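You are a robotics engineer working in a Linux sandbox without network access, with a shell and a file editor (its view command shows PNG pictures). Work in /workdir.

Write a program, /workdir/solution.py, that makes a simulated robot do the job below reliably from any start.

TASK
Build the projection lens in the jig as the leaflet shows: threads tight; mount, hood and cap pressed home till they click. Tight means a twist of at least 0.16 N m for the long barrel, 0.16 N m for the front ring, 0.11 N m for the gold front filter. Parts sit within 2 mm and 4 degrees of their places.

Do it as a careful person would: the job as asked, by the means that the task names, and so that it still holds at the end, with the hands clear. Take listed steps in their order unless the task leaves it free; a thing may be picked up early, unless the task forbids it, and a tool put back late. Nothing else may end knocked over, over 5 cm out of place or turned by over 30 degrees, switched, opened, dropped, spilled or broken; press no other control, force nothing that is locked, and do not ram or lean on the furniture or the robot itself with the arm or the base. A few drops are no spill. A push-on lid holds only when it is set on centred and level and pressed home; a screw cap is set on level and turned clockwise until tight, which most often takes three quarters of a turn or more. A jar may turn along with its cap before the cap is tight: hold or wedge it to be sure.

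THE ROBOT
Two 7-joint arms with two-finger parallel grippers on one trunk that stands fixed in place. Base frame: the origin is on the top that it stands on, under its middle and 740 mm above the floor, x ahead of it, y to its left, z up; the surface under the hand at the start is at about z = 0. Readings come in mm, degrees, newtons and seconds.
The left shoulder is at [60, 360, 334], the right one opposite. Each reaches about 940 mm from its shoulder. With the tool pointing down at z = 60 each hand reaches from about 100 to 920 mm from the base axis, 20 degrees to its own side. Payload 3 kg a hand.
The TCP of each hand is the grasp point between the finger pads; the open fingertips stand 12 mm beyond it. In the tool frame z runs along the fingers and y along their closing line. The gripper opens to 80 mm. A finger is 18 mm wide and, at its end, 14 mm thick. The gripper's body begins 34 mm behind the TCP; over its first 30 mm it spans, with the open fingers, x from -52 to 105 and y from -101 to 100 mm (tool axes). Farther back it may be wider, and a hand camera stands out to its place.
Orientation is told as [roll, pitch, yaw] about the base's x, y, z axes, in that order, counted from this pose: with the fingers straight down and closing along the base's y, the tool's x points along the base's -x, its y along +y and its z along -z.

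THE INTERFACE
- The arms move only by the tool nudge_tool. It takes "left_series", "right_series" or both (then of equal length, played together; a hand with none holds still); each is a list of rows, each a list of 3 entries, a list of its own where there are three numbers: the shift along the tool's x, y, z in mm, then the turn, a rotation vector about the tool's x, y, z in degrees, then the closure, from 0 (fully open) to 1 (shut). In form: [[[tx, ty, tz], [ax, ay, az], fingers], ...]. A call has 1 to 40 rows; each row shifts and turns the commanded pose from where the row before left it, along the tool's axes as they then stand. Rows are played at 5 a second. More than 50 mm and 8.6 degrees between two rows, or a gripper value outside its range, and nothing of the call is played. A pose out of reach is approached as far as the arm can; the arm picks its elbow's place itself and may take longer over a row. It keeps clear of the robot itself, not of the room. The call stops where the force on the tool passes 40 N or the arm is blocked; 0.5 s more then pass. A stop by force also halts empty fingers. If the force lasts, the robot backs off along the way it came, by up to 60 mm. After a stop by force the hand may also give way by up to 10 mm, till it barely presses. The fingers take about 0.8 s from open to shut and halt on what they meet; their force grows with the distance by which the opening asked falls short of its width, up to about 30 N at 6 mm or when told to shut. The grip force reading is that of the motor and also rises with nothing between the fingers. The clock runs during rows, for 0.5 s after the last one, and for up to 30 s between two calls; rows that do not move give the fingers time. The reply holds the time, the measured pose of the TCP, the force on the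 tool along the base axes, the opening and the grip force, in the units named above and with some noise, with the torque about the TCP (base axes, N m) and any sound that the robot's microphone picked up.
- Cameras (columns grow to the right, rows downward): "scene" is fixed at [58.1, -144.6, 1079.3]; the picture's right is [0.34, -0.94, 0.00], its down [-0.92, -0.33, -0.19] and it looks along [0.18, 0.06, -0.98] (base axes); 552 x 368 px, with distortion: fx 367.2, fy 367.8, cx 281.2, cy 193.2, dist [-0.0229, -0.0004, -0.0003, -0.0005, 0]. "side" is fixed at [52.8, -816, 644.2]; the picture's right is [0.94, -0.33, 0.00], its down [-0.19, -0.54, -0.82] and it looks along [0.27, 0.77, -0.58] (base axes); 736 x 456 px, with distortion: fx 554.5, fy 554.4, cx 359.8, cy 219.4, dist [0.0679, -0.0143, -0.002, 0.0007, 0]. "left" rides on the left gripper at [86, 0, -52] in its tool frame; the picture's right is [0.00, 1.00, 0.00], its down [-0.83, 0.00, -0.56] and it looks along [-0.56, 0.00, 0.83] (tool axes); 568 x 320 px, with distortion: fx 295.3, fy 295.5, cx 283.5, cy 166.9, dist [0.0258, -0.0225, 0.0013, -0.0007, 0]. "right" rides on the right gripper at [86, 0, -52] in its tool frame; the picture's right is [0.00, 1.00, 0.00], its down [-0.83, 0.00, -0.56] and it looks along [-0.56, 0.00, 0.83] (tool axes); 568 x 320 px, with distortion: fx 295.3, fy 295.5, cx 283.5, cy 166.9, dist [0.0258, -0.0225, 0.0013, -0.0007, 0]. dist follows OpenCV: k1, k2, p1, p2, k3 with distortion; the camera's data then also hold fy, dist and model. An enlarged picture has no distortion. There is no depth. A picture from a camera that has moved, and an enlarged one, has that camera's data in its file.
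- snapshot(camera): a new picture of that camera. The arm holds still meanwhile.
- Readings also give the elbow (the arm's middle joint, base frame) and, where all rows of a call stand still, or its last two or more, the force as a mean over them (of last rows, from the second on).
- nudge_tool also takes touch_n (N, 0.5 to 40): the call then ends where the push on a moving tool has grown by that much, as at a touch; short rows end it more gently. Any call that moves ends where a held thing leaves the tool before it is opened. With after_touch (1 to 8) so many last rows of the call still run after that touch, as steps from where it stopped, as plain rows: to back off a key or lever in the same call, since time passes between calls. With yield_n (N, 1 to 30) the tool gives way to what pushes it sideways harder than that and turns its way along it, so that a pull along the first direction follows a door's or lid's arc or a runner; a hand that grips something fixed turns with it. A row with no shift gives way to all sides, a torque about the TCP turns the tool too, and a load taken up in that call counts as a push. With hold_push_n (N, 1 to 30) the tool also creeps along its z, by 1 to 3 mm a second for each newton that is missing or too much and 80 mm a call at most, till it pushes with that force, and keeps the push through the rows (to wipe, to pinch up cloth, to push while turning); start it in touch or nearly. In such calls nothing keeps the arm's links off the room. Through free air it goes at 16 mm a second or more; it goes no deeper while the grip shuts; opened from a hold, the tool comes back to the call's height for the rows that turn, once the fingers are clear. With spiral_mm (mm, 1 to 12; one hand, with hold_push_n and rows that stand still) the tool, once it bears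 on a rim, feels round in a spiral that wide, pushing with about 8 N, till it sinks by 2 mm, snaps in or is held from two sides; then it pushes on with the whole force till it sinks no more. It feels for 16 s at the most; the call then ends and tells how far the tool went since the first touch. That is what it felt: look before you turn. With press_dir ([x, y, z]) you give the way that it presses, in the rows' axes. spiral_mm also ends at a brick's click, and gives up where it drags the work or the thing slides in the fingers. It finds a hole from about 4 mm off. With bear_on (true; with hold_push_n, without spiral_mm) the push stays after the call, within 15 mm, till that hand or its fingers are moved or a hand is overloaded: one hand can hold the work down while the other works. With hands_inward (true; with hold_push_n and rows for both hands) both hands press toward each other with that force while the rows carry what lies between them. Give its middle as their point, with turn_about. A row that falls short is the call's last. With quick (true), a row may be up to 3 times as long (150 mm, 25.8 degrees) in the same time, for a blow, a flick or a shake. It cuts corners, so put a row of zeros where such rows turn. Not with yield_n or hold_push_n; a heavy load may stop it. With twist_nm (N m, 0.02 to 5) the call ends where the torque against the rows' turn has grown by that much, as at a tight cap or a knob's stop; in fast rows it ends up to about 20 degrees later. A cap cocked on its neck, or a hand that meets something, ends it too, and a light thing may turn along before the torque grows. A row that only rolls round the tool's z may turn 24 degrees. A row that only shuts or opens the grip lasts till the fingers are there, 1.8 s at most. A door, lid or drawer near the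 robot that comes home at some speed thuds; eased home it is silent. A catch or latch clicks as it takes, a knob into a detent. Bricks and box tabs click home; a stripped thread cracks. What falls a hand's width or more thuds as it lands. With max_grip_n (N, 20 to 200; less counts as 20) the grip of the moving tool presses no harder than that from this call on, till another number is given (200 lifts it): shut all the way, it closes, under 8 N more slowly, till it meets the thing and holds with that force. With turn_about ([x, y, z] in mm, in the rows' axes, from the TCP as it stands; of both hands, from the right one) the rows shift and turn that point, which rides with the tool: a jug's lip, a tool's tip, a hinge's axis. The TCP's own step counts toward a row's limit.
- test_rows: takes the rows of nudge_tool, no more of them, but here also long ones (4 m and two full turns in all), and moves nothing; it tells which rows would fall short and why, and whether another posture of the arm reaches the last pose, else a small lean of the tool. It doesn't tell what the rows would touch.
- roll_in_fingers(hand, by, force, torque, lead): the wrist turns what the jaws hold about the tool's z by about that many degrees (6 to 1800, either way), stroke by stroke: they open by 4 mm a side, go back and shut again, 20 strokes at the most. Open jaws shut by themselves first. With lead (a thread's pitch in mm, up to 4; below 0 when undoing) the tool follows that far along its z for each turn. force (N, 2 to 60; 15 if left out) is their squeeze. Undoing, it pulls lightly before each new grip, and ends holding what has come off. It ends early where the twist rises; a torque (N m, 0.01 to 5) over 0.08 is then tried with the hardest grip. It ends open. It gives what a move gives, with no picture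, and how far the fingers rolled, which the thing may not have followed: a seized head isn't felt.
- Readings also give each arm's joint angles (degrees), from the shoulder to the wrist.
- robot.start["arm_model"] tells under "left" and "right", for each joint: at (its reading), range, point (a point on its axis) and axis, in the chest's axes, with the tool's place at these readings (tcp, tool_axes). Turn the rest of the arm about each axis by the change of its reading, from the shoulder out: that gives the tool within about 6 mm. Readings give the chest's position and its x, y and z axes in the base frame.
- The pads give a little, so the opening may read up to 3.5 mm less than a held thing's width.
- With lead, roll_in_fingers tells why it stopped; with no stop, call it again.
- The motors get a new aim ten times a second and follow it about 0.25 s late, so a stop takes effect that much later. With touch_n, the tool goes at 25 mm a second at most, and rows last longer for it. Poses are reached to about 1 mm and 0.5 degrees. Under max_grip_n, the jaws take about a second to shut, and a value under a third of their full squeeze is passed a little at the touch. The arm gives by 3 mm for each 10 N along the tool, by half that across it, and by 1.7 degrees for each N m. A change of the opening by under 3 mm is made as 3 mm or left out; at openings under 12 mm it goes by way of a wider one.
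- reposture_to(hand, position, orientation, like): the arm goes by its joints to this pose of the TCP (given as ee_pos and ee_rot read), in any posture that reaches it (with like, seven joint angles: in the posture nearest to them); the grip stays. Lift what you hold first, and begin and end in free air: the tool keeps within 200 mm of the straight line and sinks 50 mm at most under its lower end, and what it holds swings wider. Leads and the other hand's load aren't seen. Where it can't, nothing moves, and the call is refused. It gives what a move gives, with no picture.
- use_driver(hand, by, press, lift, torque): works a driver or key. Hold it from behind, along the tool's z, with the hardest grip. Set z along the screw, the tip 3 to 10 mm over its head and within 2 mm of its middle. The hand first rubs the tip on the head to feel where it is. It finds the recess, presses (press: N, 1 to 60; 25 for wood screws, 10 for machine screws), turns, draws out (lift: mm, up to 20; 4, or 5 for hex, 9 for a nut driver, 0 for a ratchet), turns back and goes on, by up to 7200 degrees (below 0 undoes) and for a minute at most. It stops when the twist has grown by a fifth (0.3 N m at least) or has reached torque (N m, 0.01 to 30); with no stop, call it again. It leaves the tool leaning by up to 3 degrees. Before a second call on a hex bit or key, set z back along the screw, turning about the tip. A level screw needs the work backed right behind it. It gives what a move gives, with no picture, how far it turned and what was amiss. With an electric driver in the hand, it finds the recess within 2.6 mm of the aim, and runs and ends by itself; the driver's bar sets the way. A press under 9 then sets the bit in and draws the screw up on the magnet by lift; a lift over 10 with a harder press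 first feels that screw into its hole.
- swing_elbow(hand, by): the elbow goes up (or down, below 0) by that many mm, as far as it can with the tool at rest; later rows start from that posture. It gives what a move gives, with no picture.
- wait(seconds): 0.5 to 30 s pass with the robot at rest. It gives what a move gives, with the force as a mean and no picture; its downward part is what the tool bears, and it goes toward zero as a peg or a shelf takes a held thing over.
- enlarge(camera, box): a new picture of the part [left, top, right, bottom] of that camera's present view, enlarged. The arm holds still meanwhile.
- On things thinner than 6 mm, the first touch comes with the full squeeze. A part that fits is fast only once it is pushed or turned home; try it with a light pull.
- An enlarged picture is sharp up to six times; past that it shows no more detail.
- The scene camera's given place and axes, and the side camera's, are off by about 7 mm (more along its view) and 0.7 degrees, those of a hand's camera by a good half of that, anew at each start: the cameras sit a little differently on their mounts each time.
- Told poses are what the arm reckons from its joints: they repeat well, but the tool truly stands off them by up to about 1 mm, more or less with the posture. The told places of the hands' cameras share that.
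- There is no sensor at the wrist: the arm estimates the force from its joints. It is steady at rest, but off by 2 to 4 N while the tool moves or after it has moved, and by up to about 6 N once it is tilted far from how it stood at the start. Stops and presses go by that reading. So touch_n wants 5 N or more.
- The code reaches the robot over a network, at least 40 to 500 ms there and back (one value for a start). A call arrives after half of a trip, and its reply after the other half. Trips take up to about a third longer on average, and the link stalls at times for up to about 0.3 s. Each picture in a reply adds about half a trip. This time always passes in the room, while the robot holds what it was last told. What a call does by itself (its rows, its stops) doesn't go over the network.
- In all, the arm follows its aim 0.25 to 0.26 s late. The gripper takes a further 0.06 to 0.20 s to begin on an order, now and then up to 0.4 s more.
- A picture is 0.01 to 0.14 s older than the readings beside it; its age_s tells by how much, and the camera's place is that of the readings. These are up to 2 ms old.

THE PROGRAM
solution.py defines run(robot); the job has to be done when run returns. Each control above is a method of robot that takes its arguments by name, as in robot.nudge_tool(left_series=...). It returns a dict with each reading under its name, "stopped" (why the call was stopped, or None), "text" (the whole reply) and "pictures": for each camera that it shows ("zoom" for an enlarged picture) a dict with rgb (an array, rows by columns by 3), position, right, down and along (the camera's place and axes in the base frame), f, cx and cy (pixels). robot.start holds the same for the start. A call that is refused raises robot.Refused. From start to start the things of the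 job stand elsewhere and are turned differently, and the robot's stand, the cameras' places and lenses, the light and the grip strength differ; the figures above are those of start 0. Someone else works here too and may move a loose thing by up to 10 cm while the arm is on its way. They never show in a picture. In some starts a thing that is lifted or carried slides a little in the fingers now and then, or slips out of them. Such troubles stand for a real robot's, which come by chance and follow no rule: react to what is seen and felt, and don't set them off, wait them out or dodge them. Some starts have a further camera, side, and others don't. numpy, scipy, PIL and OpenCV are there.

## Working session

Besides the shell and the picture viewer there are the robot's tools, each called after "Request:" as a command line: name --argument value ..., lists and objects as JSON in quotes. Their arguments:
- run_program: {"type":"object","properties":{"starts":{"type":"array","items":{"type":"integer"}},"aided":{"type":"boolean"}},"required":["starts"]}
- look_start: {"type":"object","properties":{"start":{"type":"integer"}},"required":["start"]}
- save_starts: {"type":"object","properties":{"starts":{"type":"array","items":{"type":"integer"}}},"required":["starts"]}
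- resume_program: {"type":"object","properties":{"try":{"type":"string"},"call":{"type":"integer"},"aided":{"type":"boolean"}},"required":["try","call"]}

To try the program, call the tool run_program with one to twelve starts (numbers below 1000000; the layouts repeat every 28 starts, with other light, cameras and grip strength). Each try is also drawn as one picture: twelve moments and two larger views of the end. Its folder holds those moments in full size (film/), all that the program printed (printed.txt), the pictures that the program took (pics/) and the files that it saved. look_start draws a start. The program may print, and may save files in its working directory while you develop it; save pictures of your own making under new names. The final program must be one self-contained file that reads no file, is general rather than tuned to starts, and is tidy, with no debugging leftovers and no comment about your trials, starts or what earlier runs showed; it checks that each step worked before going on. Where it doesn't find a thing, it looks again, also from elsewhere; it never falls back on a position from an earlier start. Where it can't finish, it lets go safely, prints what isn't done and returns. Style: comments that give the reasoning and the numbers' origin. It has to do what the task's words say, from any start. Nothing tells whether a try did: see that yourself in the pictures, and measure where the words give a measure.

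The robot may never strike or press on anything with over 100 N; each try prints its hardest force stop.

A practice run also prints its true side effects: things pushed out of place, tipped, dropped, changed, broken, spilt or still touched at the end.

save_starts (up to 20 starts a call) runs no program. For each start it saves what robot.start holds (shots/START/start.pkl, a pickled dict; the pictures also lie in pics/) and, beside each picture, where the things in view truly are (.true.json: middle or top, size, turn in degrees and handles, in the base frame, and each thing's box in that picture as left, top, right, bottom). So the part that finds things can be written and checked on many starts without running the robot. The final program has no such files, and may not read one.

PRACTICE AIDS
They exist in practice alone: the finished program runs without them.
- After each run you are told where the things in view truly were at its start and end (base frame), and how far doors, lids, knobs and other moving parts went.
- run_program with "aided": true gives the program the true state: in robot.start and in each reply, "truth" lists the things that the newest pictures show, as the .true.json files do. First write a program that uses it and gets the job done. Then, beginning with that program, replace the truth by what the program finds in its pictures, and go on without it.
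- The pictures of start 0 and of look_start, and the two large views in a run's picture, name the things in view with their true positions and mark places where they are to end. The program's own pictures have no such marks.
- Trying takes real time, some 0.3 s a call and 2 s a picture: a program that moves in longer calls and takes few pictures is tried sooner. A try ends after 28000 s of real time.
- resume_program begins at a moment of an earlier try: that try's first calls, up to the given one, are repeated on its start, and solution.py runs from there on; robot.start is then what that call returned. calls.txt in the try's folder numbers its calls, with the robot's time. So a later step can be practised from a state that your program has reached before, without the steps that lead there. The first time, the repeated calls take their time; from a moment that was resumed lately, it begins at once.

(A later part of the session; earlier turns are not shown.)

```bash
cd /workdir; grep -n -B8 -A1 "hand met" runs/043_start114/log.txt | grep -v "test:" | cut -c1-260 | head -50;  grep -n -B7 "hand met" runs/043_start112/log.txt | grep -v "test:" | cut -c1-260 | head -40
```

```text
53-> approach <square mount [241.9, 125.9, 0.0, 21.2]>
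54-     #151 t161 r nudg 26  [243.5, 128.3, 60.8] [0.0, -0.1, 119.8] F [-0.7, 0.0, 1.7] T (-0.05, 0.00, 0.15) w 55.00    
55-  < approach (R, [241.9, 125.9, 19.0, 120.0, 0.0])
56-     truth square lens mount (242.00, 124.00, 10.00) (0.00, 20.00) yaw -159.00 tilt 0 rel [3.1, 3.4, 50.8]
57-     fit square mount [240.8, 126.2, -1.0, 21.0] 0.71 misfit 0.55
58-     #153 t162 r nudg 1  [241.2, 125.7, 46.9] [0.0, -0.1, 119.7] F [-1.3, 1.2, 0.0] T (-0.10, -0.13, -0.06) w 55.00    
59-     #154 t166 r nudg 12 {'touch_n': 5.0} [240.7, 126.2, 18.4] [-0.2, 0.2, 120.0] F [0.2, 1.3, 2.9] T (-0.11, 0.18, 0.13) w 55.00   stopped in row 12 (right hand): the force on the tool change 
60-     #155 t167 r nudg 1  [240.4, 125.8, 57.9] [-0.2, 0.1, 120.1] F [-0.1, 1.0, 0.3] T (-0.15, 0.14, 0.03) w 55.00    
61:!! take the hand met something on its way to the square mount
62:!! put_on the hand met something on its way to the square mount
63-> survey
--
79-     #235 t221 l nudg 14  [500.2, 479.9, 349.3] [-0.1, 0.0, -0.1] F [-0.7, -4.4, 0.1] T (0.52, -0.09, -0.10) w 80.00    
80-     #237 t228 r nudg 30  [241.7, 125.0, 59.1] [-0.1, 0.2, 104.9] F [-2.0, 2.0, 1.3] T (-0.26, -0.21, 0.10) w 55.00    
81-  < approach (R, [241.8, 125.8, 19.0, 105.0, 0.0])
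82-     truth square lens mount (242.00, 124.00, 10.00) (0.00, 20.00) yaw -159.00 tilt 0 rel [0.9, 0.1, 49.1]
83-     fit square mount [241.1, 126.4, -1.0, 21.2] 0.72 misfit 0.47
84-     #239 t229 r nudg 1  [241.7, 126.2, 46.3] [-0.1, 0.1, 104.8] F [-2.1, 0.4, 0.2] T (0.05, -0.26, 0.09) w 55.00    
85-     #240 t233 r nudg 12 {'touch_n': 5.0} [241.5, 126.5, 18.7] [-0.1, 0.1, 104.8] F [-2.5, 0.1, 3.4] T (0.10, -0.25, 0.20) w 55.00   stopped in row 12 (right hand): the force on the tool change 
86-     #241 t234 r nudg 1  [242.1, 126.1, 58.0] [-0.1, 0.0, 104.8] F [-1.0, 0.1, -0.7] T (0.10, -0.07, -0.08) w 55.00    
87:!! take the hand met something on its way to the square mount
88:!! put_on the hand met something on its way to the square mount
89-> survey
218-     #254 t357 l nudg 13  [422.9, 119.8, 55.6] [-0.1, -0.1, -74.9] F [-0.3, -1.9, -1.3] T (0.29, -0.02, -0.12) w 54.70    
219-  < approach (L, [423.0, 120.4, 17.5, -75.0, 0.0])
220-     truth green lens cell (423.00, 120.00, 8.00) (0.00, 17.00) yaw 1.00 tilt 0 rel [0.3, 0.2, 47.6]
221-     fit green cell [423.5, 119.9, 0.2, 0.0] 0.74 misfit 0.71
222-     #256 t359 l nudg 1  [423.4, 120.2, 44.1] [-0.1, -0.1, -74.8] F [0.2, -3.8, 0.6] T (0.52, 0.05, -0.07) w 54.70    
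223-     #257 t361 l nudg 11 {'touch_n': 5.0} [423.3, 120.1, 31.3] [0.0, -0.1, -74.9] F [1.0, -0.3, 0.2] T (0.20, 0.17, -0.15) w 54.70   stopped in row 7 (left hand): the force on the tool changed  
224-     #258 t362 l nudg 1  [423.2, 119.9, 70.8] [0.0, -0.1, -74.9] F [0.2, -0.9, 1.0] T (0.33, -0.04, -0.05) w 54.70    
225:!! take the hand met something on its way to the green cell
226:!! put_on the hand met something on its way to the green cell
--
1429-     #1476 t894 r nudg 3  [178.1, 240.3, 55.5] [-0.1, -12.1, 120.4] F [-0.2, -0.1, 0.9] T (-0.12, -0.09, -0.07) w 54.70    
1430-  < approach (R, [174.0, 247.0, 19.0, 120.0, -12.0])
1431-     truth spacer ring (173.00, 247.00, 7.00) (0.00, 15.00) yaw -115.00 tilt 0 rel [2.0, 1.1, 49.2]
1432-     fit spacer ring [174.0, 247.3, -0.1, -1.9] 0.73 misfit 0.41
1433-     #1478 t896 r nudg 1  [176.7, 242.2, 43.2] [0.0, -12.1, 119.9] F [1.4, -2.8, -0.3] T (0.14, 0.14, -0.05) w 54.70    
1434-     #1479 t899 r nudg 10 {'touch_n': 5.0} [174.1, 247.8, 19.7] [-0.1, -12.1, 120.0] F [0.5, 1.5, -0.7] T (-0.28, 0.00, 0.05) w 54.70   stopped in row 10 (right hand): the force on the tool change 
1435-     #1480 t900 r nudg 1  [178.0, 239.9, 58.2] [-0.1, -12.1, 119.9] F [0.3, 1.3, 1.3] T (-0.25, 0.18, -0.09) w 54.70    
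1436:!! take the hand met something on its way to the spacer ring
1437:!! put_on the hand met something on its way to the spacer ring
```

```bash
cd /workdir; awk '/put_on long barrel/{f=1} f' runs/043_start110/log.txt | grep -v "test:" | cut -c1-210 | sed 's/stopped in row//; s/the force on the tool/force/' | tail -52
```

```text
     fit long barrel [497.0, -434.9, 0.5, -9.9] 0.45 misfit 0.63
     #446 t413 r nudg 1  [497.0, -434.3, 123.6] [-0.1, 0.0, 30.1] F [-0.3, -0.2, 0.0] T (-0.18, 0.03, 0.25) w 61.90    
     #447 t417 r nudg 18 {'touch_n': 5.0} [497.6, -434.8, 80.3] [-0.1, 0.1, 30.1] F [0.7, -0.1, 0.9] T (-0.09, -0.01, 0.01) w 61.90    
     #448 t418 r nudg 2  [497.7, -434.9, 80.4] [-0.1, 0.1, 30.1] F [0.4, -0.1, 0.6] T (-0.19, 0.01, 0.01) w 46.70    
     #449 t419 r nudg 2  [496.7, -434.7, 110.5] [-0.1, 0.1, 30.1] F [-0.3, -0.1, -0.6] T (0.10, -0.09, 0.23) w 46.70    
  hold [0.5, 0.0, 79.9] -39.85 0
     truth long barrel (495.00, -436.00, 78.00) (30.00, 126.00) yaw 159.00 tilt 0 rel [2.1, -0.2, 32.5]
> lower long barrel
     #452 t423 r nudg 16  [339.2, -16.6, 205.7] [0.3, -0.1, 63.7] F [0.0, 0.2, -0.6] T (-0.09, -0.08, 0.15) w 46.70    
     truth long barrel (339.00, -18.00, 173.00) (125.00, 221.00) yaw -168.00 tilt 0 rel [1.4, -0.6, 32.7]
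     #454 t424 r nudg 2  [339.3, -16.9, 191.4] [0.2, -0.1, 63.7] F [0.7, 0.8, -0.4] T (-0.11, -0.12, 0.14) w 46.70    
     #455 t433 r nudg 40 {'touch_n': 5.0} [338.8, -16.8, 152.3] [0.1, 0.0, 96.1] F [0.3, 0.3, -0.8] T (-0.12, -0.02, 0.10) w 46.70    
     #456 t436 r nudg 40 {'touch_n': 5.0} [338.8, -16.4, 140.3] [-0.1, 0.1, 94.8] F [-0.3, 0.2, -0.7] T (0.04, -0.15, 0.15) w 46.70    14 (right hand): force change 
     #457 t437 r nudg 1  [338.9, -16.2, 139.5] [-0.1, 0.1, 95.8] F [0.5, 0.3, -0.2] T (-0.13, -0.16, 0.28) w 46.70    
     #458 t439 r nudg 40 {'touch_n': 5.0} [338.8, -16.9, 137.2] [0.2, 0.1, 132.9] F [0.4, 1.0, -0.8] T (-0.08, 0.01, 0.13) w 46.70    7 (right hand): force changed 
     #459 t440 r nudg 2  [339.3, -17.0, 137.3] [0.2, 0.1, 120.1] F [-0.3, -0.6, -1.7] T (0.08, -0.22, 0.03) w 46.70    
     #460 t448 r nudg 39 {'touch_n': 5.0} [339.6, -17.4, 101.3] [-0.2, -0.1, 83.7] F [1.2, 0.3, -2.3] T (-0.21, 0.19, 0.26) w 46.70  HEARD pop  36 (right hand): force change 
     #461 t449 r nudg 2  [339.7, -17.3, 101.3] [-0.2, -0.1, 83.7] F [1.2, 0.4, -0.1] T (-0.26, 0.13, 0.29) w 62.70  HEARD snap  
> inspect R long barrel 20.50
     #462 t450 r nudg 2  [339.9, -17.2, 156.0] [-0.2, -0.2, 83.7] F [-0.4, 1.4, 0.5] T (-0.22, -0.20, 0.23) w 62.70    
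     truth blue lens cell (340.00, -19.00, 99.00) (91.00, 108.00) yaw -169.00 tilt 0 rel [2.0, -0.1, 57.0]
     fit long barrel [339.4, -17.9, 21.0, -0.1] 0.46 misfit 0.69
  < inspect ([-0.5, 0.5], 0.46)
> fasten long barrel
> screw R long barrel
     #464 t451 r nudg 4  [339.3, -17.8, 101.1] [-0.1, 0.0, 83.7] F [0.7, 0.1, 0.9] T (-0.13, 0.01, 0.16) w 62.70    
     #465 t456 r roll 0 {'by': 1440.0, 'force': 6, 'torque': 0.15, 'lead': 1.0} [340.1, -18.4, 101.3] [-0.1, 0.3, 33.6] F [0.5, 1.4, 0.5] T (-0.06, 0.02, 0.16) w 46.70 50.00 HEARD pop it has come off its thread
     #466 t469 r roll 0 {'by': 1440.0, 'force': 6, 'torque': 0.15, 'lead': 1.0} [340.0, -19.4, 101.5] [0.3, -0.1, 173.5] F [1.1, 0.5, 1.0] T (-0.07, 0.24, 0.32) w 46.70 40.00  it has come off its thread and is 
     #467 t487 r roll 0 {'by': 1440.0, 'force': 6, 'torque': 0.15, 'lead': 1.0} [340.2, -19.2, 100.8] [0.0, 0.3, 24.0] F [1.9, 0.8, 0.5] T (-0.08, 0.03, 0.28) w 46.40 330.00  it has come off its thread and is s
     #468 t488 r nudg 2  [340.2, -19.1, 100.7] [0.0, 0.3, 24.0] F [1.2, 0.2, 0.1] T (-0.11, 0.01, 0.26) w 62.30    
     #469 t488 r nudg 1  [339.9, -17.8, 98.6] [0.0, 0.3, 24.0] F [0.9, 0.8, 0.4] T (-0.14, -0.02, 0.23) w 62.30    
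     #470 t497 r roll 0 {'by': 120, 'force': 15, 'torque': 0.24, 'lead': 1.0} [339.0, -19.2, 98.2] [-0.2, 0.0, -96.2] F [0.7, -0.1, 0.7] T (-0.12, -0.14, 0.31) w 70.30 120.00   
     #471 t498 r nudg 2  [338.8, -19.1, 98.2] [0.3, 0.2, -96.2] F [0.6, 0.0, -0.5] T (-0.04, -0.11, 0.24) w 62.30    
     #472 t498 r nudg 1  [339.5, -18.1, 98.0] [0.3, 0.1, -96.2] F [-0.5, 0.6, 0.0] T (-0.05, -0.12, 0.18) w 62.30    
     #473 t515 r roll 0 {'by': 120, 'force': 15, 'torque': 0.24, 'lead': 1.0} [339.8, -19.3, 98.2] [0.1, 0.1, -96.2] F [0.5, 0.2, -0.9] T (-0.03, 0.02, 0.23) w 70.70 120.00   
     #474 t516 r nudg 2  [340.0, -19.3, 98.1] [0.1, 0.1, -96.2] F [0.5, 0.4, 0.3] T (-0.01, 0.01, 0.27) w 62.70    
     #475 t517 r nudg 1  [339.3, -18.2, 98.3] [0.0, 0.1, -96.2] F [0.2, 1.0, 0.0] T (-0.21, 0.01, 0.30) w 62.70    
     #476 t533 r roll 0 {'by': 120, 'force': 15, 'torque': 0.24, 'lead': 1.0} [339.5, -19.9, 98.0] [0.1, 0.1, -96.2] F [0.7, 0.0, -0.6] T (-0.02, -0.13, 0.05) w 71.10 120.00   
     #477 t534 r nudg 2  [339.5, -19.8, 97.9] [0.0, 0.1, -96.2] F [0.6, 1.2, 0.8] T (-0.24, -0.17, 0.07) w 63.10    
     #478 t535 r nudg 1  [339.1, -17.7, 98.2] [0.0, 0.2, -96.2] F [0.2, 1.2, -0.5] T (-0.26, 0.02, 0.14) w 63.10    
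     #479 t552 r roll 0 {'by': 120, 'force': 15, 'torque': 0.24, 'lead': 1.0} [340.0, -20.1, 97.6] [-0.1, 0.1, -96.2] F [-0.1, 0.1, 0.0] T (-0.06, -0.04, 0.16) w 71.40 120.00   
     #480 t553 r nudg 2  [339.9, -20.1, 97.7] [-0.1, 0.1, -96.2] F [0.7, 0.3, -0.2] T (-0.05, 0.03, 0.15) w 62.30    
     #481 t554 r nudg 1  [339.2, -17.8, 98.6] [-0.2, 0.1, -96.2] F [0.5, -0.7, -0.1] T (0.00, 0.04, 0.18) w 62.30    
     #482 t578 r roll 0 {'by': 120, 'force': 15, 'torque': 0.24, 'lead': 1.0} [339.2, -19.4, 98.0] [0.1, 0.2, -36.3] F [-0.5, 1.0, -0.2] T (-0.23, -0.14, 0.29) w 70.30 120.00   
     #483 t580 r nudg 2  [339.2, -19.4, 98.0] [0.1, 0.2, -36.3] F [-0.6, 1.1, -0.1] T (-0.24, -0.14, 0.29) w 62.30    
     #484 t580 r nudg 1  [339.1, -18.6, 98.2] [0.0, 0.2, -36.3] F [-0.6, 1.2, -0.1] T (-0.09, -0.15, 0.31) w 62.30    
     #485 t595 r roll 0 {'by': 120, 'force': 15, 'torque': 0.24, 'lead': 1.0} [340.5, -19.6, 97.5] [0.1, 0.2, -28.8] F [0.8, 0.0, 0.4] T (-0.15, -0.02, 0.16) w 69.90 42.00  the twist at the wrist rose to the to
     #486 t596 r nudg 2  [340.5, -19.6, 97.4] [0.1, 0.2, -28.8] F [0.9, 0.0, 0.3] T (-0.15, -0.02, 0.16) w 62.70    
!! screw the long barrel does not come tight
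!! fasten the long barrel does not come tight
> withdraw
     #488 t602 r nudg 23  [498.7, -480.8, 350.2] [0.2, 0.0, -0.1] F [0.4, 0.7, 0.7] T (-0.11, 0.00, 0.15) w 62.70    
```

```bash
cd /workdir; ls dev; ls runs | tr '\n' ' '; echo; sed -n 458,468p runs/043_start110/calls.txt | cut -c1-300; grep -h -i "heard" runs/*/log.txt runs/*/printed.txt | grep -io "heard[ :=']*[a-z ,]*" | sort | uniq -c | sort -rn | head -20
```

```text
base0.py
brief.sh
build.sh
hard.txt
mk.sh
off.py
p0_head.py
p1_parts.py
p2_motion.py
p3_vision.py
p4_survey.py
p5_job.py
sheet.py
shots.py
tail.py
tmp_consts.py
vis0.py
x_a.py
x_b.py
x_b0.py
x_c.py
x_common.py
x_d.py
x_e.py
x_f.py
x_g.py
x_g0.py
x_h.py
x_i.py
x_m.py
x_s.py
003_start0 004_start0 005_start0 006_start0 007_start0 008_start0 009_start0 010_start28 010_start33 010_start34 011_start33 012_start33 013_start33 014_start33 015_start33 016_start33 017_start33 018_start33 019_start33 020_start33 021_start33 022_start33 023_start33 024_start33 025_start33 026_start33 027_start33 028_start33 029_start33 030_start33 031_start33 032_start33 033_start33 034_start33 035_start33 036_start33 037_start33 038_start33 039_start100 039_start101 039_start102 039_start103 039_start104 039_start105 039_start106 039_start107 039_start108 039_start109 040_start110 041_start110 041_start111 041_start112 042_start111 042_start113 042_start114 042_start115 043_start110 043_start111 043_start112 043_start114 
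458 438.9 s nudge_tool
459 439.9 s nudge_tool
460 447.8 s nudge_tool
461 448.8 s nudge_tool
462 449.7 s nudge_tool
463 449.8 s enlarge
464 451.2 s nudge_tool
465 455.9 s roll_in_fingers
466 468.9 s roll_in_fingers
467 486.6 s roll_in_fingers
468 487.8 s nudge_tool
     35 heard: snap
     30 heard: pop
     10 HEARD snap  
      5 heard: pop 
      3 heard: snap 
      2 HEARD pop stopped in row 
      1 heard', 
      1 HEARD pop it has come off its thread and is still held 
```

```bash
cd /workdir; for r in 043_start111 043_start114; do echo == $r; awk '/> lower long barrel/{f=1} f' runs/$r/log.txt | grep -v "test:" | cut -c1-200 | sed 's/stopped in row//; s/the force on the tool/force/; s/{.touch_n.: 5.0}/tch/' | head -32; done
```

```text
== 043_start111
> lower long barrel
     #401 t426 r nudg 16  [387.4, 78.0, 204.7] [0.1, -0.1, 66.2] F [-1.4, 1.2, -2.8] T (0.01, -0.07, -0.04) w 46.80    
     truth long barrel (387.00, 78.00, 173.00) (125.00, 221.00) yaw -165.00 tilt 0 rel [0.2, 0.3, 31.7]
     #403 t426 r nudg 2  [387.6, 78.4, 190.2] [0.1, 0.0, 66.2] F [-1.6, 0.1, -1.1] T (0.11, -0.15, -0.16) w 46.80    
     #404 t432 r nudg 40 tch [388.2, 78.4, 168.8] [-0.2, 0.3, 60.1] F [-1.9, 0.0, -0.1] T (0.20, -0.09, -0.24) w 46.80    25 (right hand): force change 
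     #405 t433 r nudg 2  [388.5, 77.7, 168.8] [-0.1, 0.0, 50.3] F [-0.9, 1.2, -1.1] T (0.20, -0.19, -0.19) w 46.80    
     #406 t434 r nudg 40 tch [389.3, 77.3, 169.1] [0.1, 0.0, 62.5] F [-1.5, 0.6, -0.2] T (0.10, -0.14, -0.14) w 46.80    3 (right hand): force changed 
     #407 t435 r nudg 1  [388.9, 77.5, 171.4] [0.1, 0.0, 62.6] F [-2.0, 0.2, -1.0] T (0.17, -0.15, -0.18) w 46.80    
     #408 t436 r nudg 3  [387.0, 76.1, 172.9] [0.0, -0.1, 82.0] F [-2.0, -0.5, -1.1] T (0.26, -0.27, -0.13) w 46.80    
     #409 t438 r nudg 40 tch [387.6, 76.2, 168.1] [-0.1, -0.4, 70.6] F [-1.8, 0.1, -0.2] T (0.09, -0.25, -0.13) w 46.80    8 (right hand): force changed 
     #410 t440 r nudg 3  [387.3, 76.8, 168.7] [-0.2, 0.1, 50.6] F [-1.1, 0.6, -2.1] T (0.09, -0.09, -0.21) w 46.80    
     #411 t441 r nudg 40 tch [389.0, 76.5, 168.1] [-0.2, -0.2, 69.9] F [-2.1, 1.7, -1.2] T (0.03, -0.10, -0.15) w 46.80    4 (right hand): force changed 
     #412 t442 r nudg 1  [388.8, 76.3, 171.3] [-0.3, -0.2, 69.8] F [-1.6, 1.3, -3.0] T (0.08, -0.12, -0.27) w 46.80    
     #413 t443 r nudg 1  [387.1, 79.4, 171.3] [0.3, -0.2, 74.3] F [-0.2, -0.5, -1.3] T (0.11, -0.21, -0.29) w 46.80    
     #414 t445 r nudg 40 tch [388.1, 80.1, 168.1] [-0.1, 0.1, 68.0] F [-1.3, 1.0, -0.8] T (0.02, 0.03, -0.22) w 46.80    7 (right hand): force changed 
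     #415 t445 r nudg 1  [387.9, 79.9, 171.1] [-0.2, 0.0, 68.0] F [-1.4, -0.9, -1.9] T (0.25, -0.14, -0.23) w 46.80    
     #416 t446 r nudg 1  [385.1, 78.0, 172.2] [0.1, 0.3, 74.2] F [0.6, 0.9, -1.9] T (0.01, -0.05, -0.08) w 46.80    
     #417 t448 r nudg 40 tch [386.4, 78.7, 168.1] [-0.4, -0.3, 67.5] F [-1.2, -1.0, -0.5] T (0.19, -0.01, -0.09) w 46.80    7 (right hand): force changed 
     #418 t449 r nudg 1  [386.4, 78.5, 170.7] [0.3, -0.3, 67.5] F [-0.5, 0.9, -2.1] T (0.02, -0.07, -0.10) w 46.80    
     #419 t450 r nudg 1  [389.2, 78.8, 172.6] [0.1, 0.0, 74.3] F [-1.0, 0.8, -1.0] T (0.15, -0.08, -0.16) w 46.80    
     #420 t458 r nudg 40 tch [388.8, 77.8, 131.2] [-0.2, 0.3, 138.2] F [-2.3, -0.5, -1.3] T (0.25, -0.21, -0.15) w 46.80    
     #421 t463 r nudg 35 tch [389.0, 78.1, 110.4] [-0.5, 0.4, 132.4] F [-0.6, 0.9, -1.9] T (0.06, -0.04, -0.10) w 46.80    23 (right hand): force change 
     #422 t464 r nudg 1  [390.0, 78.6, 110.2] [0.2, 0.1, 130.5] F [-1.1, 0.8, -0.8] T (-0.05, -0.14, -0.08) w 46.80    
     #423 t467 r nudg 14 tch [390.1, 79.3, 99.4] [-0.1, 0.0, 72.1] F [-1.1, 1.2, 0.6] T (0.20, -0.19, -0.04) w 46.80    13 (right hand): force change 
     #424 t468 r nudg 2  [390.2, 79.3, 99.4] [-0.1, 0.0, 71.6] F [-1.5, 0.2, 0.3] T (0.23, -0.23, -0.08) w 62.70    
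> inspect R long barrel 20.50
     #425 t469 r nudg 2  [389.9, 79.1, 155.3] [-0.1, -0.1, 71.6] F [-1.3, 0.5, 0.5] T (0.07, -0.29, -0.18) w 62.70    
     truth blue lens cell (390.00, 79.00, 99.00) (91.00, 108.00) yaw -136.00 tilt 0 rel [0.2, -0.0, 56.3]
     fit long barrel [389.1, 79.7, 19.9, -0.3] 0.46 misfit 0.70
  < inspect ([0.8, 0.2], 0.46)
!! put_on the long barrel is not seated
> withdraw
== 043_start114
> lower long barrel
     #713 t618 r nudg 20  [386.1, -19.4, 204.7] [0.4, 0.1, 59.3] F [-0.9, -0.2, -0.1] T (0.33, -0.10, -0.14) w 47.00    
     truth long barrel (386.00, -20.00, 173.00) (126.00, 221.00) yaw -122.00 tilt 0 rel [0.5, -0.4, 31.7]
     #715 t619 r nudg 2  [387.8, -20.7, 189.7] [-0.4, 0.1, 58.8] F [-2.7, 0.7, -1.8] T (0.07, -0.25, 0.00) w 47.00    
     #716 t628 r nudg 40 tch [387.6, -20.6, 150.2] [0.0, 0.1, 91.2] F [-2.1, -0.2, -0.3] T (0.09, 0.00, 0.10) w 47.00    
     #717 t636 r nudg 40 tch [387.7, -20.8, 116.2] [-0.4, -0.3, 80.5] F [-1.3, 3.8, 0.1] T (-0.32, -0.03, 0.00) w 47.00    37 (right hand): force change 
     #718 t637 r nudg 1  [388.4, -20.0, 116.2] [0.0, 0.1, 75.0] F [-0.3, 2.0, 0.5] T (-0.25, -0.01, -0.10) w 47.00    
     #719 t641 r nudg 20 tch [389.4, -20.7, 99.6] [-0.1, 0.0, 72.3] F [-1.6, 0.8, 1.9] T (0.05, 0.16, -0.03) w 47.00  HEARD pop  18 (right hand): force chang
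     #720 t642 r nudg 2  [389.4, -20.8, 99.6] [-0.1, 0.0, 72.3] F [-0.8, 0.4, 1.5] T (0.04, 0.08, -0.01) w 63.00  HEARD snap  
> inspect R long barrel 20.50
     #721 t643 r nudg 2  [388.8, -20.6, 154.8] [-0.1, 0.0, 72.4] F [-0.2, 0.7, 0.5] T (0.14, -0.15, -0.13) w 63.00    
     truth blue lens cell (389.00, -20.00, 99.00) (91.00, 108.00) yaw 45.00 tilt 0 rel [-0.6, 0.1, 55.8]
     fit long barrel [388.9, -19.2, 19.5, -0.0] 0.44 misfit 0.62
  < inspect ([-0.5, -0.6], 0.44)
!! put_on the long barrel is not seated
> withdraw
     #724 t648 r nudg 22  [499.9, -480.0, 349.3] [-0.2, -0.1, -0.1] F [-0.3, 0.6, 0.1] T (-0.02, 0.05, -0.02) w 63.00    
```

```bash
cd /workdir; for r in 043_start114 043_start111; do echo == $r; grep "  cal " runs/$r/log.txt; awk '/> lower/{f=1} /> approach/{f=0} f' runs/$r/log.txt | grep -v "test:" | grep -v "clicks\|> fasten\|> put_on\|> inspect\|< inspect" | cut -c1-150 | sed 's/stopped in row//; s/the force on the tool/force/; s/{.touch_n.: 5.0}/tch/; s/ T (.*) w/ w/; s/^ *//; s/ yaw.*tilt/ tilt/' | awk '/lower square/{f=0} /lower gold/{f=1} /lower long/{f=0} f' | grep -v "nudg [12] " | head -42; done
```

```text
== 043_start114
  cal (-1.47, -4.78, -0.30, 0.19, 0.10, 0.01) [389.4, -18.7, -1.0, -0.0]
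  cal (1.14, -1.64, 8.56, 0.50, -0.21, -0.02) [389.8, -20.4, 0.2, -0.1]
> lower gold cell
#469 t399 l nudg 17  [388.9, -20.4, 64.4] [0.0, 0.2, -54.1] F [0.4, -3.3, -1.0] w 39.30    
truth gold lens cell (389.00, -20.00, 56.00) (47.00, 64.00) tilt 1 rel [0.2, 0.3, 8.4]
#472 t403 l nudg 11 tch [389.7, -20.6, 42.9] [-0.1, 0.0, -131.6] F [1.9, -0.9, -0.9] w 39.30    
truth gold lens cell (390.00, -20.00, 34.00) (26.00, 42.00) tilt 0 rel [0.9, -0.3, 47.7]
fit gold cell [389.2, -20.6, 25.7, -0.1] 0.83 misfit 0.71
> take <spacer ring [297.6, 43.8, 0.0, 0.0]>
> lower spacer ring
#485 t420 l nudg 6  [389.7, -20.5, 77.2] [0.3, 0.1, -54.1] F [-0.4, -2.4, 0.5] w 39.00    
truth spacer ring (391.00, -21.00, 67.00) (59.00, 74.00) tilt 0 rel [-1.2, 0.7, 10.2]
#488 t423 l nudg 11 tch [389.5, -19.8, 56.3] [-0.2, 0.0, -111.6] F [0.9, -4.0, -0.5] w 38.90   
truth spacer ring (389.00, -21.00, 45.00) (38.00, 52.00) tilt 0 rel [-1.2, 0.5, 47.5]
fit spacer ring [388.7, -20.6, 37.7, -0.1] 0.81 misfit 1.07
> take <red cell [270.3, -69.0, 0.0, 0.0]>
> lower red cell
#501 t438 l nudg 12  [390.1, -20.7, 88.7] [0.2, -0.2, -54.1] F [-1.5, -3.4, -4.4] w 39.00    
truth red lens cell (390.00, -20.00, 79.00) (71.00, 87.00) tilt 0 rel [0.7, 0.3, 9.7]
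#504 t442 l nudg 11 tch [389.2, -21.7, 65.5] [0.1, 0.0, -129.9] F [-0.1, -2.5, 1.0] w 39.00    1
truth red lens cell (389.00, -21.00, 56.00) (48.00, 64.00) tilt 0 rel [0.1, -0.3, 47.4]
fit red cell [388.2, -21.1, 47.7, -0.1] 0.81 misfit 1.09
> take <aperture stop [250.0, 299.6, 0.0, 0.0]>
> lower aperture stop
#617 t500 l nudg 13  [389.1, -20.8, 99.0] [0.1, 0.1, -54.0] F [0.3, -3.3, -0.4] w 38.80    
truth aperture stop (390.00, -21.00, 88.00) (81.00, 96.00) tilt 0 rel [-0.7, 0.6, 11.0]
#620 t504 l nudg 11 tch [389.2, -21.6, 77.4] [0.1, 0.0, -129.5] F [0.1, -2.9, -0.6] w 38.80    1
truth aperture stop (389.00, -22.00, 67.00) (60.00, 74.00) tilt 0 rel [-0.4, 0.0, 47.4]
fit aperture stop [388.2, -21.9, 59.7, -0.1] 0.75 misfit 0.61
> take <green cell [319.0, 173.7, 0.0, 0.0]>
> lower green cell
#633 t519 l nudg 9  [389.0, -21.8, 108.0] [0.1, 0.2, -54.2] F [0.2, -3.3, -0.2] w 38.60    
truth green lens cell (390.00, -22.00, 99.00) (91.00, 107.00) tilt 0 rel [-0.8, 0.7, 9.0]
#636 t523 l nudg 11 tch [389.1, -22.2, 86.9] [-0.2, 0.0, -130.0] F [0.3, -1.3, -1.0] w 38.60    
truth green lens cell (388.00, -21.00, 78.00) (69.00, 86.00) tilt 0 rel [0.2, -1.2, 47.7]
fit green cell [387.6, -21.7, 69.7, -0.1] 0.78 misfit 1.17
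> take <spacer ring [465.5, 265.2, 0.0, 0.0]>
> lower spacer ring
#649 t539 l nudg 12  [388.1, -22.6, 120.6] [-0.1, 0.1, -54.1] F [1.7, -2.0, -1.3] w 39.00    
truth spacer ring (389.00, -23.00, 110.00) (103.00, 117.00) tilt 0 rel [-0.9, 0.5, 10.6]
#652 t543 l nudg 11 tch [388.7, -21.8, 99.1] [0.0, 0.0, -129.5] F [1.1, -2.3, -0.2] w 39.00    11
truth spacer ring (388.00, -22.00, 89.00) (81.00, 96.00) tilt 0 rel [-0.4, -0.5, 47.5]
fit spacer ring [387.9, -21.8, 81.7, -0.1] 0.84 misfit 1.00
> take <blue cell [489.2, 99.4, 0.0, 0.0]>
== 043_start111
  cal (2.13, -3.80, 3.21, 0.32, -0.06, -0.23) [388.2, 79.5, -0.6, -0.3]
  cal (0.32, 1.05, -0.56, 0.63, -0.31, -0.24) [389.2, 79.4, -0.0, -0.0]
> lower gold cell
#193 t200 l nudg 6  [389.2, 79.1, 64.8] [-0.1, 0.2, -37.5] F [0.2, 0.4, 0.4] w 39.10    
truth gold lens cell (390.00, 79.00, 56.00) (48.00, 65.00) tilt 0 rel [-0.7, 0.4, 8.8]
#196 t204 l nudg 12 tch [389.8, 79.5, 42.3] [-0.1, 0.1, -120.5] F [-0.3, 0.4, 0.9] w 39.10    1
truth gold lens cell (390.00, 79.00, 34.00) (26.00, 42.00) tilt 0 rel [-0.6, -0.1, 48.5]
fit gold cell [389.1, 78.1, 25.5, -0.0] 0.83 misfit 0.52
> take <spacer ring [332.6, 203.8, 0.0, 0.0]>
> lower spacer ring
#285 t264 r nudg 8  [387.8, 79.0, 76.8] [0.2, -0.2, 138.3] F [-1.0, 0.2, -1.2] w 39.10    
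truth spacer ring (389.00, 78.00, 67.00) (60.00, 75.00) tilt 0 rel [1.6, -0.1, 9.8]
#288 t267 r nudg 11 tch [388.5, 80.1, 57.7] [-0.1, 0.0, 93.1] F [-1.2, 0.4, -0.4] w 39.10    8 
#290 t269 r nudg 6 tch [389.7, 80.9, 54.5] [0.0, -0.1, 70.3] F [-0.8, 0.2, -0.3] w 39.10    5 (
truth spacer ring (389.00, 80.00, 45.00) (38.00, 52.00) tilt 0 rel [0.6, 0.3, 46.8]
fit spacer ring [388.2, 80.2, 36.9, -0.3] 0.77 misfit 0.89
> take <red cell [500.4, 221.8, 0.0, 0.0]>
> lower red cell
#305 t291 l nudg 8  [389.9, 78.6, 87.4] [-0.2, -0.1, -45.6] F [0.1, 0.4, 0.3] w 39.10    
truth red lens cell (389.00, 80.00, 78.00) (70.00, 87.00) tilt 0 rel [1.6, 0.4, 9.4]
#308 t295 l nudg 11 tch [389.2, 78.3, 65.3] [0.1, 0.3, -121.0] F [0.4, 1.1, 1.0] w 39.10    11 (
truth red lens cell (390.00, 79.00, 56.00) (48.00, 64.00) tilt 0 rel [0.3, 0.3, 47.7]
fit red cell [388.9, 77.7, 47.5, -0.0] 0.82 misfit 0.99
> take <aperture stop [262.7, 70.2, 0.0, 0.0]>
> lower aperture stop
#321 t310 l nudg 17  [389.6, 78.0, 98.2] [-0.1, 0.2, -45.4] F [0.4, 0.1, 0.6] w 38.60    
truth aperture stop (389.00, 79.00, 88.00) (81.00, 96.00) tilt 0 rel [1.1, 0.3, 10.2]
#324 t314 l nudg 11 tch [388.7, 77.7, 77.0] [0.3, 0.0, -106.3] F [0.1, -0.4, 0.0] w 38.60    9 (l
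truth aperture stop (389.00, 79.00, 67.00) (60.00, 74.00) tilt 0 rel [0.6, 0.3, 46.8]
fit aperture stop [388.6, 77.9, 59.5, -0.0] 0.77 misfit 0.50
> take <green cell [401.2, 353.8, 0.0, 0.0]>
> lower green cell
#337 t329 l nudg 12  [388.3, 77.5, 109.5] [-0.1, -0.1, -45.3] F [-0.2, 1.0, 0.6] w 38.60    
truth green lens cell (389.00, 78.00, 100.00) (92.00, 109.00) tilt 1 rel [-0.1, 0.9, 9.5]
#340 t333 l nudg 11 tch [388.8, 78.5, 87.0] [0.1, 0.2, -121.7] F [-1.8, 2.4, 6.1] w 38.60    11 (
truth green lens cell (389.00, 78.00, 78.00) (69.00, 86.00) tilt 0 rel [-0.4, 0.4, 47.7]
fit green cell [387.9, 77.2, 69.5, -0.0] 0.79 misfit 1.10
> take <spacer ring [497.8, 351.0, 0.0, 0.0]>
> lower spacer ring
#353 t348 l nudg 12  [388.7, 76.9, 121.0] [-0.1, -0.2, -45.4] F [-0.5, 1.4, 0.4] w 39.10    
truth spacer ring (388.00, 77.00, 110.00) (103.00, 117.00) tilt 0 rel [0.6, -0.4, 11.0]
#356 t351 l nudg 11 tch [388.7, 77.0, 99.7] [-0.2, 0.1, -106.4] F [1.2, 0.2, 0.1] w 39.10    9 (
truth spacer ring (389.00, 78.00, 89.00) (81.00, 96.00) tilt 0 rel [1.0, 0.2, 46.4]
fit spacer ring [388.3, 77.1, 81.5, -0.0] 0.82 misfit 0.88
```

```bash
cd /workdir; wc -l dev/x_*.py; grep -n "hold_push\|yield_n\|twist_nm" dev/x_*.py dev/base0.py | cut -c1-190; cat dev/hard.txt | head -20
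```

```text
   42 dev/x_a.py
   21 dev/x_b.py
   23 dev/x_b0.py
   15 dev/x_c.py
   42 dev/x_common.py
    9 dev/x_d.py
    8 dev/x_e.py
   16 dev/x_f.py
   25 dev/x_g.py
   15 dev/x_g0.py
    8 dev/x_h.py
   12 dev/x_i.py
   17 dev/x_m.py
   33 dev/x_s.py
  286 total
dev/x_a.py:28:        a.play([a.aim]*8,hold_push_n=f); st(a,'push %d'%f)
dev/x_a.py:39:        a.play([a.aim]*8,hold_push_n=6); st(a,'push'); zoomat(a,[*(J+[0,-10]),base+10],35,'touch '+name)
dev/x_f.py:14:        ok=a.play([shifted(a.aim,[0,0,0,-8*(k+1)]) for k in range(4)]+[shifted(a.aim,[0,0,0,-32])]*3,hold_push_n=5,twist_nm=.15); st(a,'turn')
[(21.0, 188.0), (78.0, 180.0), (79.0, -131.0), (82.0, 73.0), (87.0, -71.0), (100.0, -7.0), (101.0, -234.0), (102.0, 226.0), (103.0, -38.0), (103.0, 158.0), (117.0, 40.0), (124.0, 128.0), (129.0, -74.0), (140.0, -251.0), (150.0, -31.0), (151.0, 36.0), (153.0, -209.0), (155.0, 113.0), (161.0, -143.0), (162.0, 211.0), (167.0, -90.0), (172.0, 175.0), (174.0, -298.0), (177.0, 3.0), (183.0, -244.0), (183.0, -180.0), (184.0, -350.0), (189.0, 105.0), (191.0, -150.0), (198.0, -278.0), (199.0, 191.0), (201.0, 161.0), (207.0, 339.0), (208.0, -309.0), (208.0, 273.0), (211.0, -195.0), (217.0, -336.0), (217.0, 245.0), (224.0, -256.0), (227.0, 203.0), (230.0, -400.0), (234.0, -164.0), (237.0, -439.0), (238.0, -470.0), (241.0, 339.0), (246.0, 302.0), (252.0, -294.0), (254.0, 267.0), (254.0, 504.0), (260.0, 214.0), (267.0, -168.0), (268.0, 183.0), (269.0, -207.0), (273.0, -257.0), (277.0, 362.0), (285.0, -371.0), (285.0, -325.0), (294.0, -434.0), (298.0, -286.0), (305.0, 379.0), (309.0, 312.0), (310.0, 254.0), (310.0, 416.0), (312.0, -380.0), (314.0, -410.0), (314.0, -248.0), (324.0, -470.0), (329.0, -331.0), (331.0, -287.0), (334.0, 401.0), (339.0, 283.0), (341.0, -430.0)]
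```

```bash
cd /workdir; for r in runs/0[23]*_start33; do n=$(grep -c -i "pop" $r/printed.txt $r/log.txt 2>/dev/null | tr '\n' ' '); echo "$n"; done | sed 's/runs\///g' | tr '\n' ';'; echo; cat dev/x_i.py | head -70
```

```text
020_start33/printed.txt:0 020_start33/log.txt:0 ;021_start33/printed.txt:0 021_start33/log.txt:1 ;022_start33/printed.txt:0 022_start33/log.txt:1 ;023_start33/printed.txt:0 023_start33/log.txt:2 ;024_start33/printed.txt:0 024_start33/log.txt:1 ;025_start33/printed.txt:0 025_start33/log.txt:0 ;026_start33/printed.txt:0 026_start33/log.txt:0 ;027_start33/printed.txt:0 027_start33/log.txt:1 ;028_start33/printed.txt:0 028_start33/log.txt:3 ;029_start33/printed.txt:0 029_start33/log.txt:4 ;030_start33/printed.txt:0 030_start33/log.txt:2 ;031_start33/printed.txt:0 031_start33/log.txt:2 ;032_start33/printed.txt:0 032_start33/log.txt:17 ;033_start33/printed.txt:0 033_start33/log.txt:0 ;034_start33/printed.txt:0 034_start33/log.txt:0 ;035_start33/printed.txt:0 035_start33/log.txt:0 ;036_start33/printed.txt:0 036_start33/log.txt:1 ;037_start33/printed.txt:0 037_start33/log.txt:0 ;038_start33/printed.txt:0 038_start33/log.txt:1 ;
def run(robot):
    setup(robot); a.opening=0
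    K=J+[.5,.2]
    for rep in range(4):
      for h in (3,7,13,20,30):
        out=[]
        a.line(np.r_[a.aim[:2],95.3+h,90,0],step=10); out+=heard(); a.line(np.r_[K,95.3+h,90,0]); out+=heard(); z0=a.at[2]
        if h>7: a.line(np.r_[K,102,90,0]); out+=heard()
        a.play([np.r_[K,z,90,0] for z in np.arange(min(101,95+h),93.4,-1)]+[np.r_[K,93.5,90,0]]*2); out+=heard(); z1=a.at[2]; f1=a.force[2]
        a.play([np.r_[K,z,90,0] for z in np.arange(93,87.4,-1)]+[np.r_[K,87.5,90,0]]*2); out+=heard()
        LOG.write('h %d z0 %.1f z1 %.1f f1 %.1f end %s F %s %s\n'%(h,z0,z1,f1,np.round(a.at-np.r_[J,0],1),a.force,out)); LOG.flush()
QUIET=1
```

```bash
cd /workdir; for r in 032 029 028; do echo == $r; cut -c1-190 runs/${r}_start33/log.txt | sed 's/  */ /g' | head -$([ $r = 032 ] && echo 48 || echo 26); done
```

```text
== 032
h 3 z0 94.9 z1 95.8 f1 2.2 end [ 1.1 0.9 94.1] F [ 1.3 2.2 16.5] ['heard: pop', 'heard: snap']
h 7 z0 102.6 z1 95.5 f1 2.6 end [ 1.3 1. 94.1] F [-3.2 0.8 16.3] ['heard: pop', 'heard: snap']
h 13 z0 107.9 z1 95.4 f1 -0.1 end [ 1.1 1. 94. ] F [-2.9 0.3 16.6] ['heard: pop', 'heard: snap']
h 20 z0 115.2 z1 95.2 f1 -0.7 end [ 1. 0.7 94.1] F [-0.3 1.7 15.4] ['heard: pop', 'heard: snap']
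h 30 z0 125.7 z1 95.3 f1 2.6 end [ 1.3 0.9 94.1] F [-2.8 1.7 16.6] ['heard: pop', 'heard: snap']
h 3 z0 98.9 z1 95.3 f1 4.2 end [ 1.4 1. 94.1] F [-1.5 2.5 14.5] ['heard: pop', 'heard: snap']
h 7 z0 102.3 z1 95.4 f1 2.1 end [ 1.5 0.8 93.7] F [-4.3 -1.3 13.7] ['heard: pop']
h 13 z0 107.6 z1 95.1 f1 0.6 end [ 1.4 1. 94.2] F [-1.2 0.7 14.8] ['heard: snap']
h 20 z0 115.4 z1 95.2 f1 0.6 end [ 1.1 0.9 93.9] F [-2.4 2.7 16.5] ['heard: pop', 'heard: snap']
h 30 z0 125.5 z1 95.1 f1 -0.2 end [ 1.1 0.8 94. ] F [-2.3 3. 15.8] ['heard: pop', 'heard: snap']
h 3 z0 98.1 z1 95.3 f1 -2.5 end [ 1.1 0.8 94.1] F [-1.8 1. 13.5] ['heard: pop', 'heard: snap']
h 7 z0 102.7 z1 95.0 f1 -0.7 end [ 1.1 1. 94.2] F [-2.3 3.5 14.1] ['heard: pop', 'heard: snap']
h 13 z0 108.5 z1 95.1 f1 -0.9 end [ 1. 1.1 93.9] F [-4. -2. 15.1] ['heard: pop']
h 20 z0 116.2 z1 95.0 f1 -0.8 end [ 0.9 1.3 93.7] F [-1. -1.9 16.3] ['heard: snap']
h 30 z0 125.3 z1 95.1 f1 3.1 end [ 1.1 0.9 93.9] F [-0.8 1. 16.4] ['heard: pop', 'heard: snap']
h 3 z0 98.2 z1 95.0 f1 -0.5 end [ 1.3 0.9 93.9] F [-0.9 1.9 15.4] ['heard: pop', 'heard: snap']
h 7 z0 102.1 z1 95.2 f1 -1.3 end [ 1.1 1.2 93.8] F [-0.2 1.4 14.5] ['heard: pop', 'heard: snap']
h 13 z0 108.4 z1 95.3 f1 -0.1 end [ 1. 1.1 94. ] F [-2.5 3.4 16.7] ['heard: pop', 'heard: snap']
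h 20 z0 115.7 z1 95.0 f1 0.4 end [ 1.3 1. 93.9] F [-4. 1.3 17.2] ['heard: pop']
h 30 z0 125.6 z1 95.1 f1 -1.5 end [ 1.1 1.1 94. ] F [-3.3 -0.6 18.7] ['heard: snap']
== 029
 *** ['heard: snap']
 *** ['heard: snap']
push [1.3, 0.6, 95.5] F [0.5, 4.6, 10.4] T [-0.08, 0.07, -0.12]
== x 15
 1 [1.2, 0.6, 95.5] F [2.5, 4.7, 12.1] T [-0.1, 0.05, -0.11]
 *** ['heard: pop']
 2 [0.7, 0.7, 95.5] F [4.3, 4.4, 10.9] T [-0.08, 0.07, -0.17]
 felt [0.5, 0.3, 98.5] F [0.7, 1.3, -3.3] T [0.03, 0.07, 0.09]
 *** ['heard: snap']
reseated [1.2, 0.9, 95.3] F [-4.5, 1.5, 18.4] T [0.09, 0.02, 0.08]
push [1.1, 0.8, 95.3] F [-0.6, 3.4, 10.3] T [0.12, 0.15, 0.04]
== y 15
 1 [1.3, 1.0, 95.3] F [-3.2, 0.4, 11.4] T [0.07, 0.09, 0.09]
 *** ['heard: pop']
 2 [1.3, 1.3, 95.2] F [-3.0, -1.6, 11.1] T [0.01, 0.05, 0.08]
 felt [0.5, 0.1, 96.9] F [0.7, 1.9, -2.8] T [0.02, -0.15, -0.04]
reseated [1.2, 0.8, 95.2] F [-2.1, 1.8, 18.5] T [0.07, 0.18, -0.07]
 felt [0.7, 0.0, 96.7] F [1.1, 0.8, -0.3] T [0.11, 0.09, 0.02]
 *** ['heard: snap']
reseated [1.1, 0.8, 95.2] F [-3.9, 1.7, 17.9] T [-0.19, 0.12, -0.09]
push [1.0, 0.7, 95.3] F [-2.1, 3.2, 11.6] T [-0.14, 0.06, -0.08]
== twist 15
 *** ['heard: pop']
 1 [0.9, 0.7, 95.2] F [-1.3, 4.7, 8.7] T [-0.31, 0.3, 0.14]
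 felt [0.7, 0.6, 96.5] F [3.1, 1.0, -2.8] T [0.11, 0.03, -0.11]
reseated [1.2, 1.1, 95.0] F [-3.1, 1.7, 16.4] T [-0.16, 0.34, -0.03]
== 028
 *** ['heard: snap']
 *** ['heard: pop']
 *** ['heard: snap']
reseated [1.0, 0.6, 95.6] F [-0.6, -1.0, 19.2] T [-0.21, 0.34, 0.08]
 *** ['heard: pop']
regripped [1.0, -0.4, 96.1] F [0.7, 1.9, -0.6] T [0.02, -0.04, -0.03]
== x 0
 1 [1.3, -0.4, 96.1] F [-2.0, 1.8, 0.5] T [0.03, -0.1, 0.01]
 2 [1.7, -0.3, 96.1] F [-3.1, 1.3, 1.5] T [-0.05, -0.07, 0.01]
 3 [2.2, -0.1, 96.2] F [-6.0, 0.5, 3.7] T [-0.06, 0.1, 0.0]
 4 [2.4, -0.2, 96.2] F [-7.7, 2.4, 3.8] T [0.08, 0.1, -0.11]
 5 [2.9, -0.2, 96.3] F [-9.4, 4.3, 5.6] T [-0.2, 0.36, -0.22]
 6 [3.9, 0.1, 96.7] F [-11.4, 2.4, 7.1] T [0.01, 0.77, -0.07]
 7 [4.4, 0.2, 96.7] F [-11.9, 1.3, 9.1] T [0.09, 0.9, 0.08]
reseated [1.1, 0.3, 94.5] F [-2.6, 0.0, 18.0] T [-0.15, 0.21, 0.07]
regripped [0.8, 0.2, 96.1] F [1.3, 1.2, 0.8] T [-0.02, 0.19, 0.13]
== x 15
 1 [1.5, 1.0, 95.9] F [-6.0, -1.1, 17.5] T [-0.16, 0.24, -0.04]
 2 [1.6, 1.0, 95.9] F [-8.2, 0.9, 18.1] T [-0.18, 0.27, -0.07]
 3 [1.9, 1.0, 96.0] F [-10.3, -0.3, 19.3] T [-0.12, 0.41, -0.12]
 4 [2.3, 0.9, 96.1] F [-11.8, -0.5, 20.6] T [-0.18, 0.51, -0.22]
 5 [3.0, 0.8, 96.4] F [-14.2, -1.4, 22.7] T [-0.11, 0.52, -0.13]
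 6 [5.1, 1.0, 96.1] F [-8.9, -1.0, 19.8] T [0.02, 0.54, -0.1]
 7 [5.6, 1.0, 96.1] F [-11.8, -1.2, 20.9] T [-0.07, 0.59, -0.08]
reseated [1.2, 0.6, 94.9] F [-2.3, -2.9, 17.7] T [-0.01, 0.26, -0.02]
regripped [0.6, 0.2, 96.0] F [0.4, 2.5, 1.7] T [-0.11, -0.07, 0.01]
```

```bash
cd /workdir; tail -16 runs/043_start112/log.txt | cut -c1-230; grep "test:" runs/043_start112/log.txt | sed 's/row [0-9, ]*/row N/; s/[0-9.]\+/N/g' | sort | uniq -c | sort -rn | head -5; awk '/put_on spacer ring/{n++} n==2' runs/043_start112/log.txt | grep -v "test:" | cut -c1-150 | head -24
```

```text
     fit spacer ring [174.0, 247.3, -0.1, -1.9] 0.73 misfit 0.41
     #1478 t896 r nudg 1  [176.7, 242.2, 43.2] [0.0, -12.1, 119.9] F [1.4, -2.8, -0.3] T (0.14, 0.14, -0.05) w 54.70    
     #1479 t899 r nudg 10 {'touch_n': 5.0} [174.1, 247.8, 19.7] [-0.1, -12.1, 120.0] F [0.5, 1.5, -0.7] T (-0.28, 0.00, 0.05) w 54.70   stopped in row 10 (right hand): the force on the tool change 
     #1480 t900 r nudg 1  [178.0, 239.9, 58.2] [-0.1, -12.1, 119.9] F [0.3, 1.3, 1.3] T (-0.25, 0.18, -0.09) w 54.70    
!! take the hand met something on its way to the spacer ring
!! put_on the hand met something on its way to the spacer ring
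> survey
      test: right hand would fall short: row 1, 2 (row 1: the arm would meet the other arm; short by 131.0 mm and 0.0 degr
      test: right hand would fall short: row 1, 2 (row 1: the arm would meet the other arm; short by 131.0 mm and 0.0 degr
     #1483 t903 r nudg 28  [178.4, 241.3, 220.2] [0.4, -12.0, 119.9] F [0.9, -1.3, -1.4] T (0.18, 0.11, 0.03) w 54.70    SHORT
!! survey the right arm was stopped: out of reach
> withdraw
      test: right hand would fall short: row 1, 2 (row 1: the arm would meet the other arm; short by 130.0 mm and 0.0 degr
      test: right hand would fall short: row 1, 2 (row 1: the arm would meet the other arm; short by 130.0 mm and 0.0 degr
     #1486 t904 r nudg 23  [178.6, 241.2, 220.4] [0.4, -12.0, 119.9] F [1.0, -2.2, -0.6] T (0.18, 0.12, -0.06) w 54.70    SHORT
!! withdraw the right arm was stopped: out of reach
    374       test: right hand would fall short: row N(row N: the arm would meet the other arm; short by N mm and N de
    280       test: right hand would fall short: row N(row N: the arm would meet the other arm; short by N mm and N
    112       test: right hand would fall short: row N(row N: the arm would meet the robot's body; short by N mm and N
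     60       test: right hand would fall short: row N(row N: the arm would meet the other arm; short by N mm and 
     53       test: right hand would fall short: row N(row N: the arm would meet the other arm; short by N mm and N d
> put_on spacer ring
> take <spacer ring [240.3, 338.2, 0.0, 0.0]>
> approach <spacer ring [240.3, 338.2, 0.0, 0.0]>
     #572 t532 r nudg 20  [246.0, 333.6, 56.5] [-0.3, -12.2, 135.0] F [0.2, -0.3, 0.7] T (0.07, 0.08, -0.05) w 55.40    
  < approach (R, [240.3, 338.2, 19.1, 135.0, -12.0])
     truth spacer ring (241.00, 339.00, 7.00) (0.00, 15.00) yaw -113.00 tilt 0 rel [3.3, -0.0, 49.9]
     fit spacer ring [242.5, 338.4, -0.1, 0.0] 0.76 misfit 0.44
     #574 t534 r nudg 1  [246.3, 334.4, 42.8] [0.2, -11.8, 134.9] F [0.2, -0.5, -0.2] T (-0.08, -0.04, -0.01) w 55.40    
     #575 t537 r nudg 10 {'touch_n': 5.0} [242.9, 338.3, 18.8] [0.1, -11.8, 134.9] F [1.4, 0.2, -2.1] T (-0.03, 0.14, 0.03) w 55.40    
     #576 t538 r nudg 2  [242.9, 338.2, 18.7] [0.1, -11.8, 134.9] F [1.3, 0.4, -1.8] T (-0.03, 0.13, 0.01) w 38.90    
     #577 t540 r nudg 2  [242.2, 338.1, 49.3] [0.1, -11.7, 134.9] F [0.4, 1.2, 0.7] T (-0.15, 0.09, -0.03) w 38.90    
  hold [3.4, 0.0, 18.5] -135.00 -12
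     truth spacer ring (241.00, 339.00, 38.00) (31.00, 45.00) yaw -113.00 tilt 0 rel [0.8, 0.2, 11.4]
> set_down
     #586 t544 r nudg 6  [174.6, 246.8, 43.5] [0.2, -11.9, 124.3] F [2.2, 0.0, 0.0] T (-0.04, 0.14, 0.05) w 38.90    
     #587 t547 r nudg 9 {'touch_n': 5.0} [175.0, 246.6, 25.7] [0.2, -11.9, 124.3] F [2.4, 0.9, -0.5] T (-0.17, 0.26, 0.07) w 38.90    
     #588 t550 r nudg 10 {'touch_n': 5.0} [174.3, 246.2, 18.6] [0.2, -11.9, 124.3] F [1.0, 0.5, 1.0] T (-0.10, 0.26, 0.01) w 38.90   stopped in row 10
     #589 t551 r nudg 2  [174.3, 246.2, 18.6] [-0.5, -12.0, 124.4] F [1.3, -0.8, 1.3] T (0.05, 0.10, 0.05) w 55.10    
     #590 t553 r nudg 2  [178.6, 239.7, 54.4] [-0.5, -12.0, 124.4] F [2.4, 1.6, 0.5] T (-0.18, 0.28, -0.08) w 55.10    
> take <spacer ring [174.0, 247.0, -0.1, -10.6]>
> approach <spacer ring [174.0, 247.0, -0.1, -10.6]>
     #874 t653 r nudg 3  [177.7, 240.6, 55.6] [0.1, -12.0, 120.3] F [1.0, 0.3, 0.6] T (-0.12, 0.17, -0.03) w 55.10    
  < approach (R, [174.0, 247.0, 19.0, 120.0, -12.0])
     truth spacer ring (173.00, 247.00, 7.00) (0.00, 15.00) yaw -124.00 tilt 0 rel [2.4, 0.7, 49.2]
```

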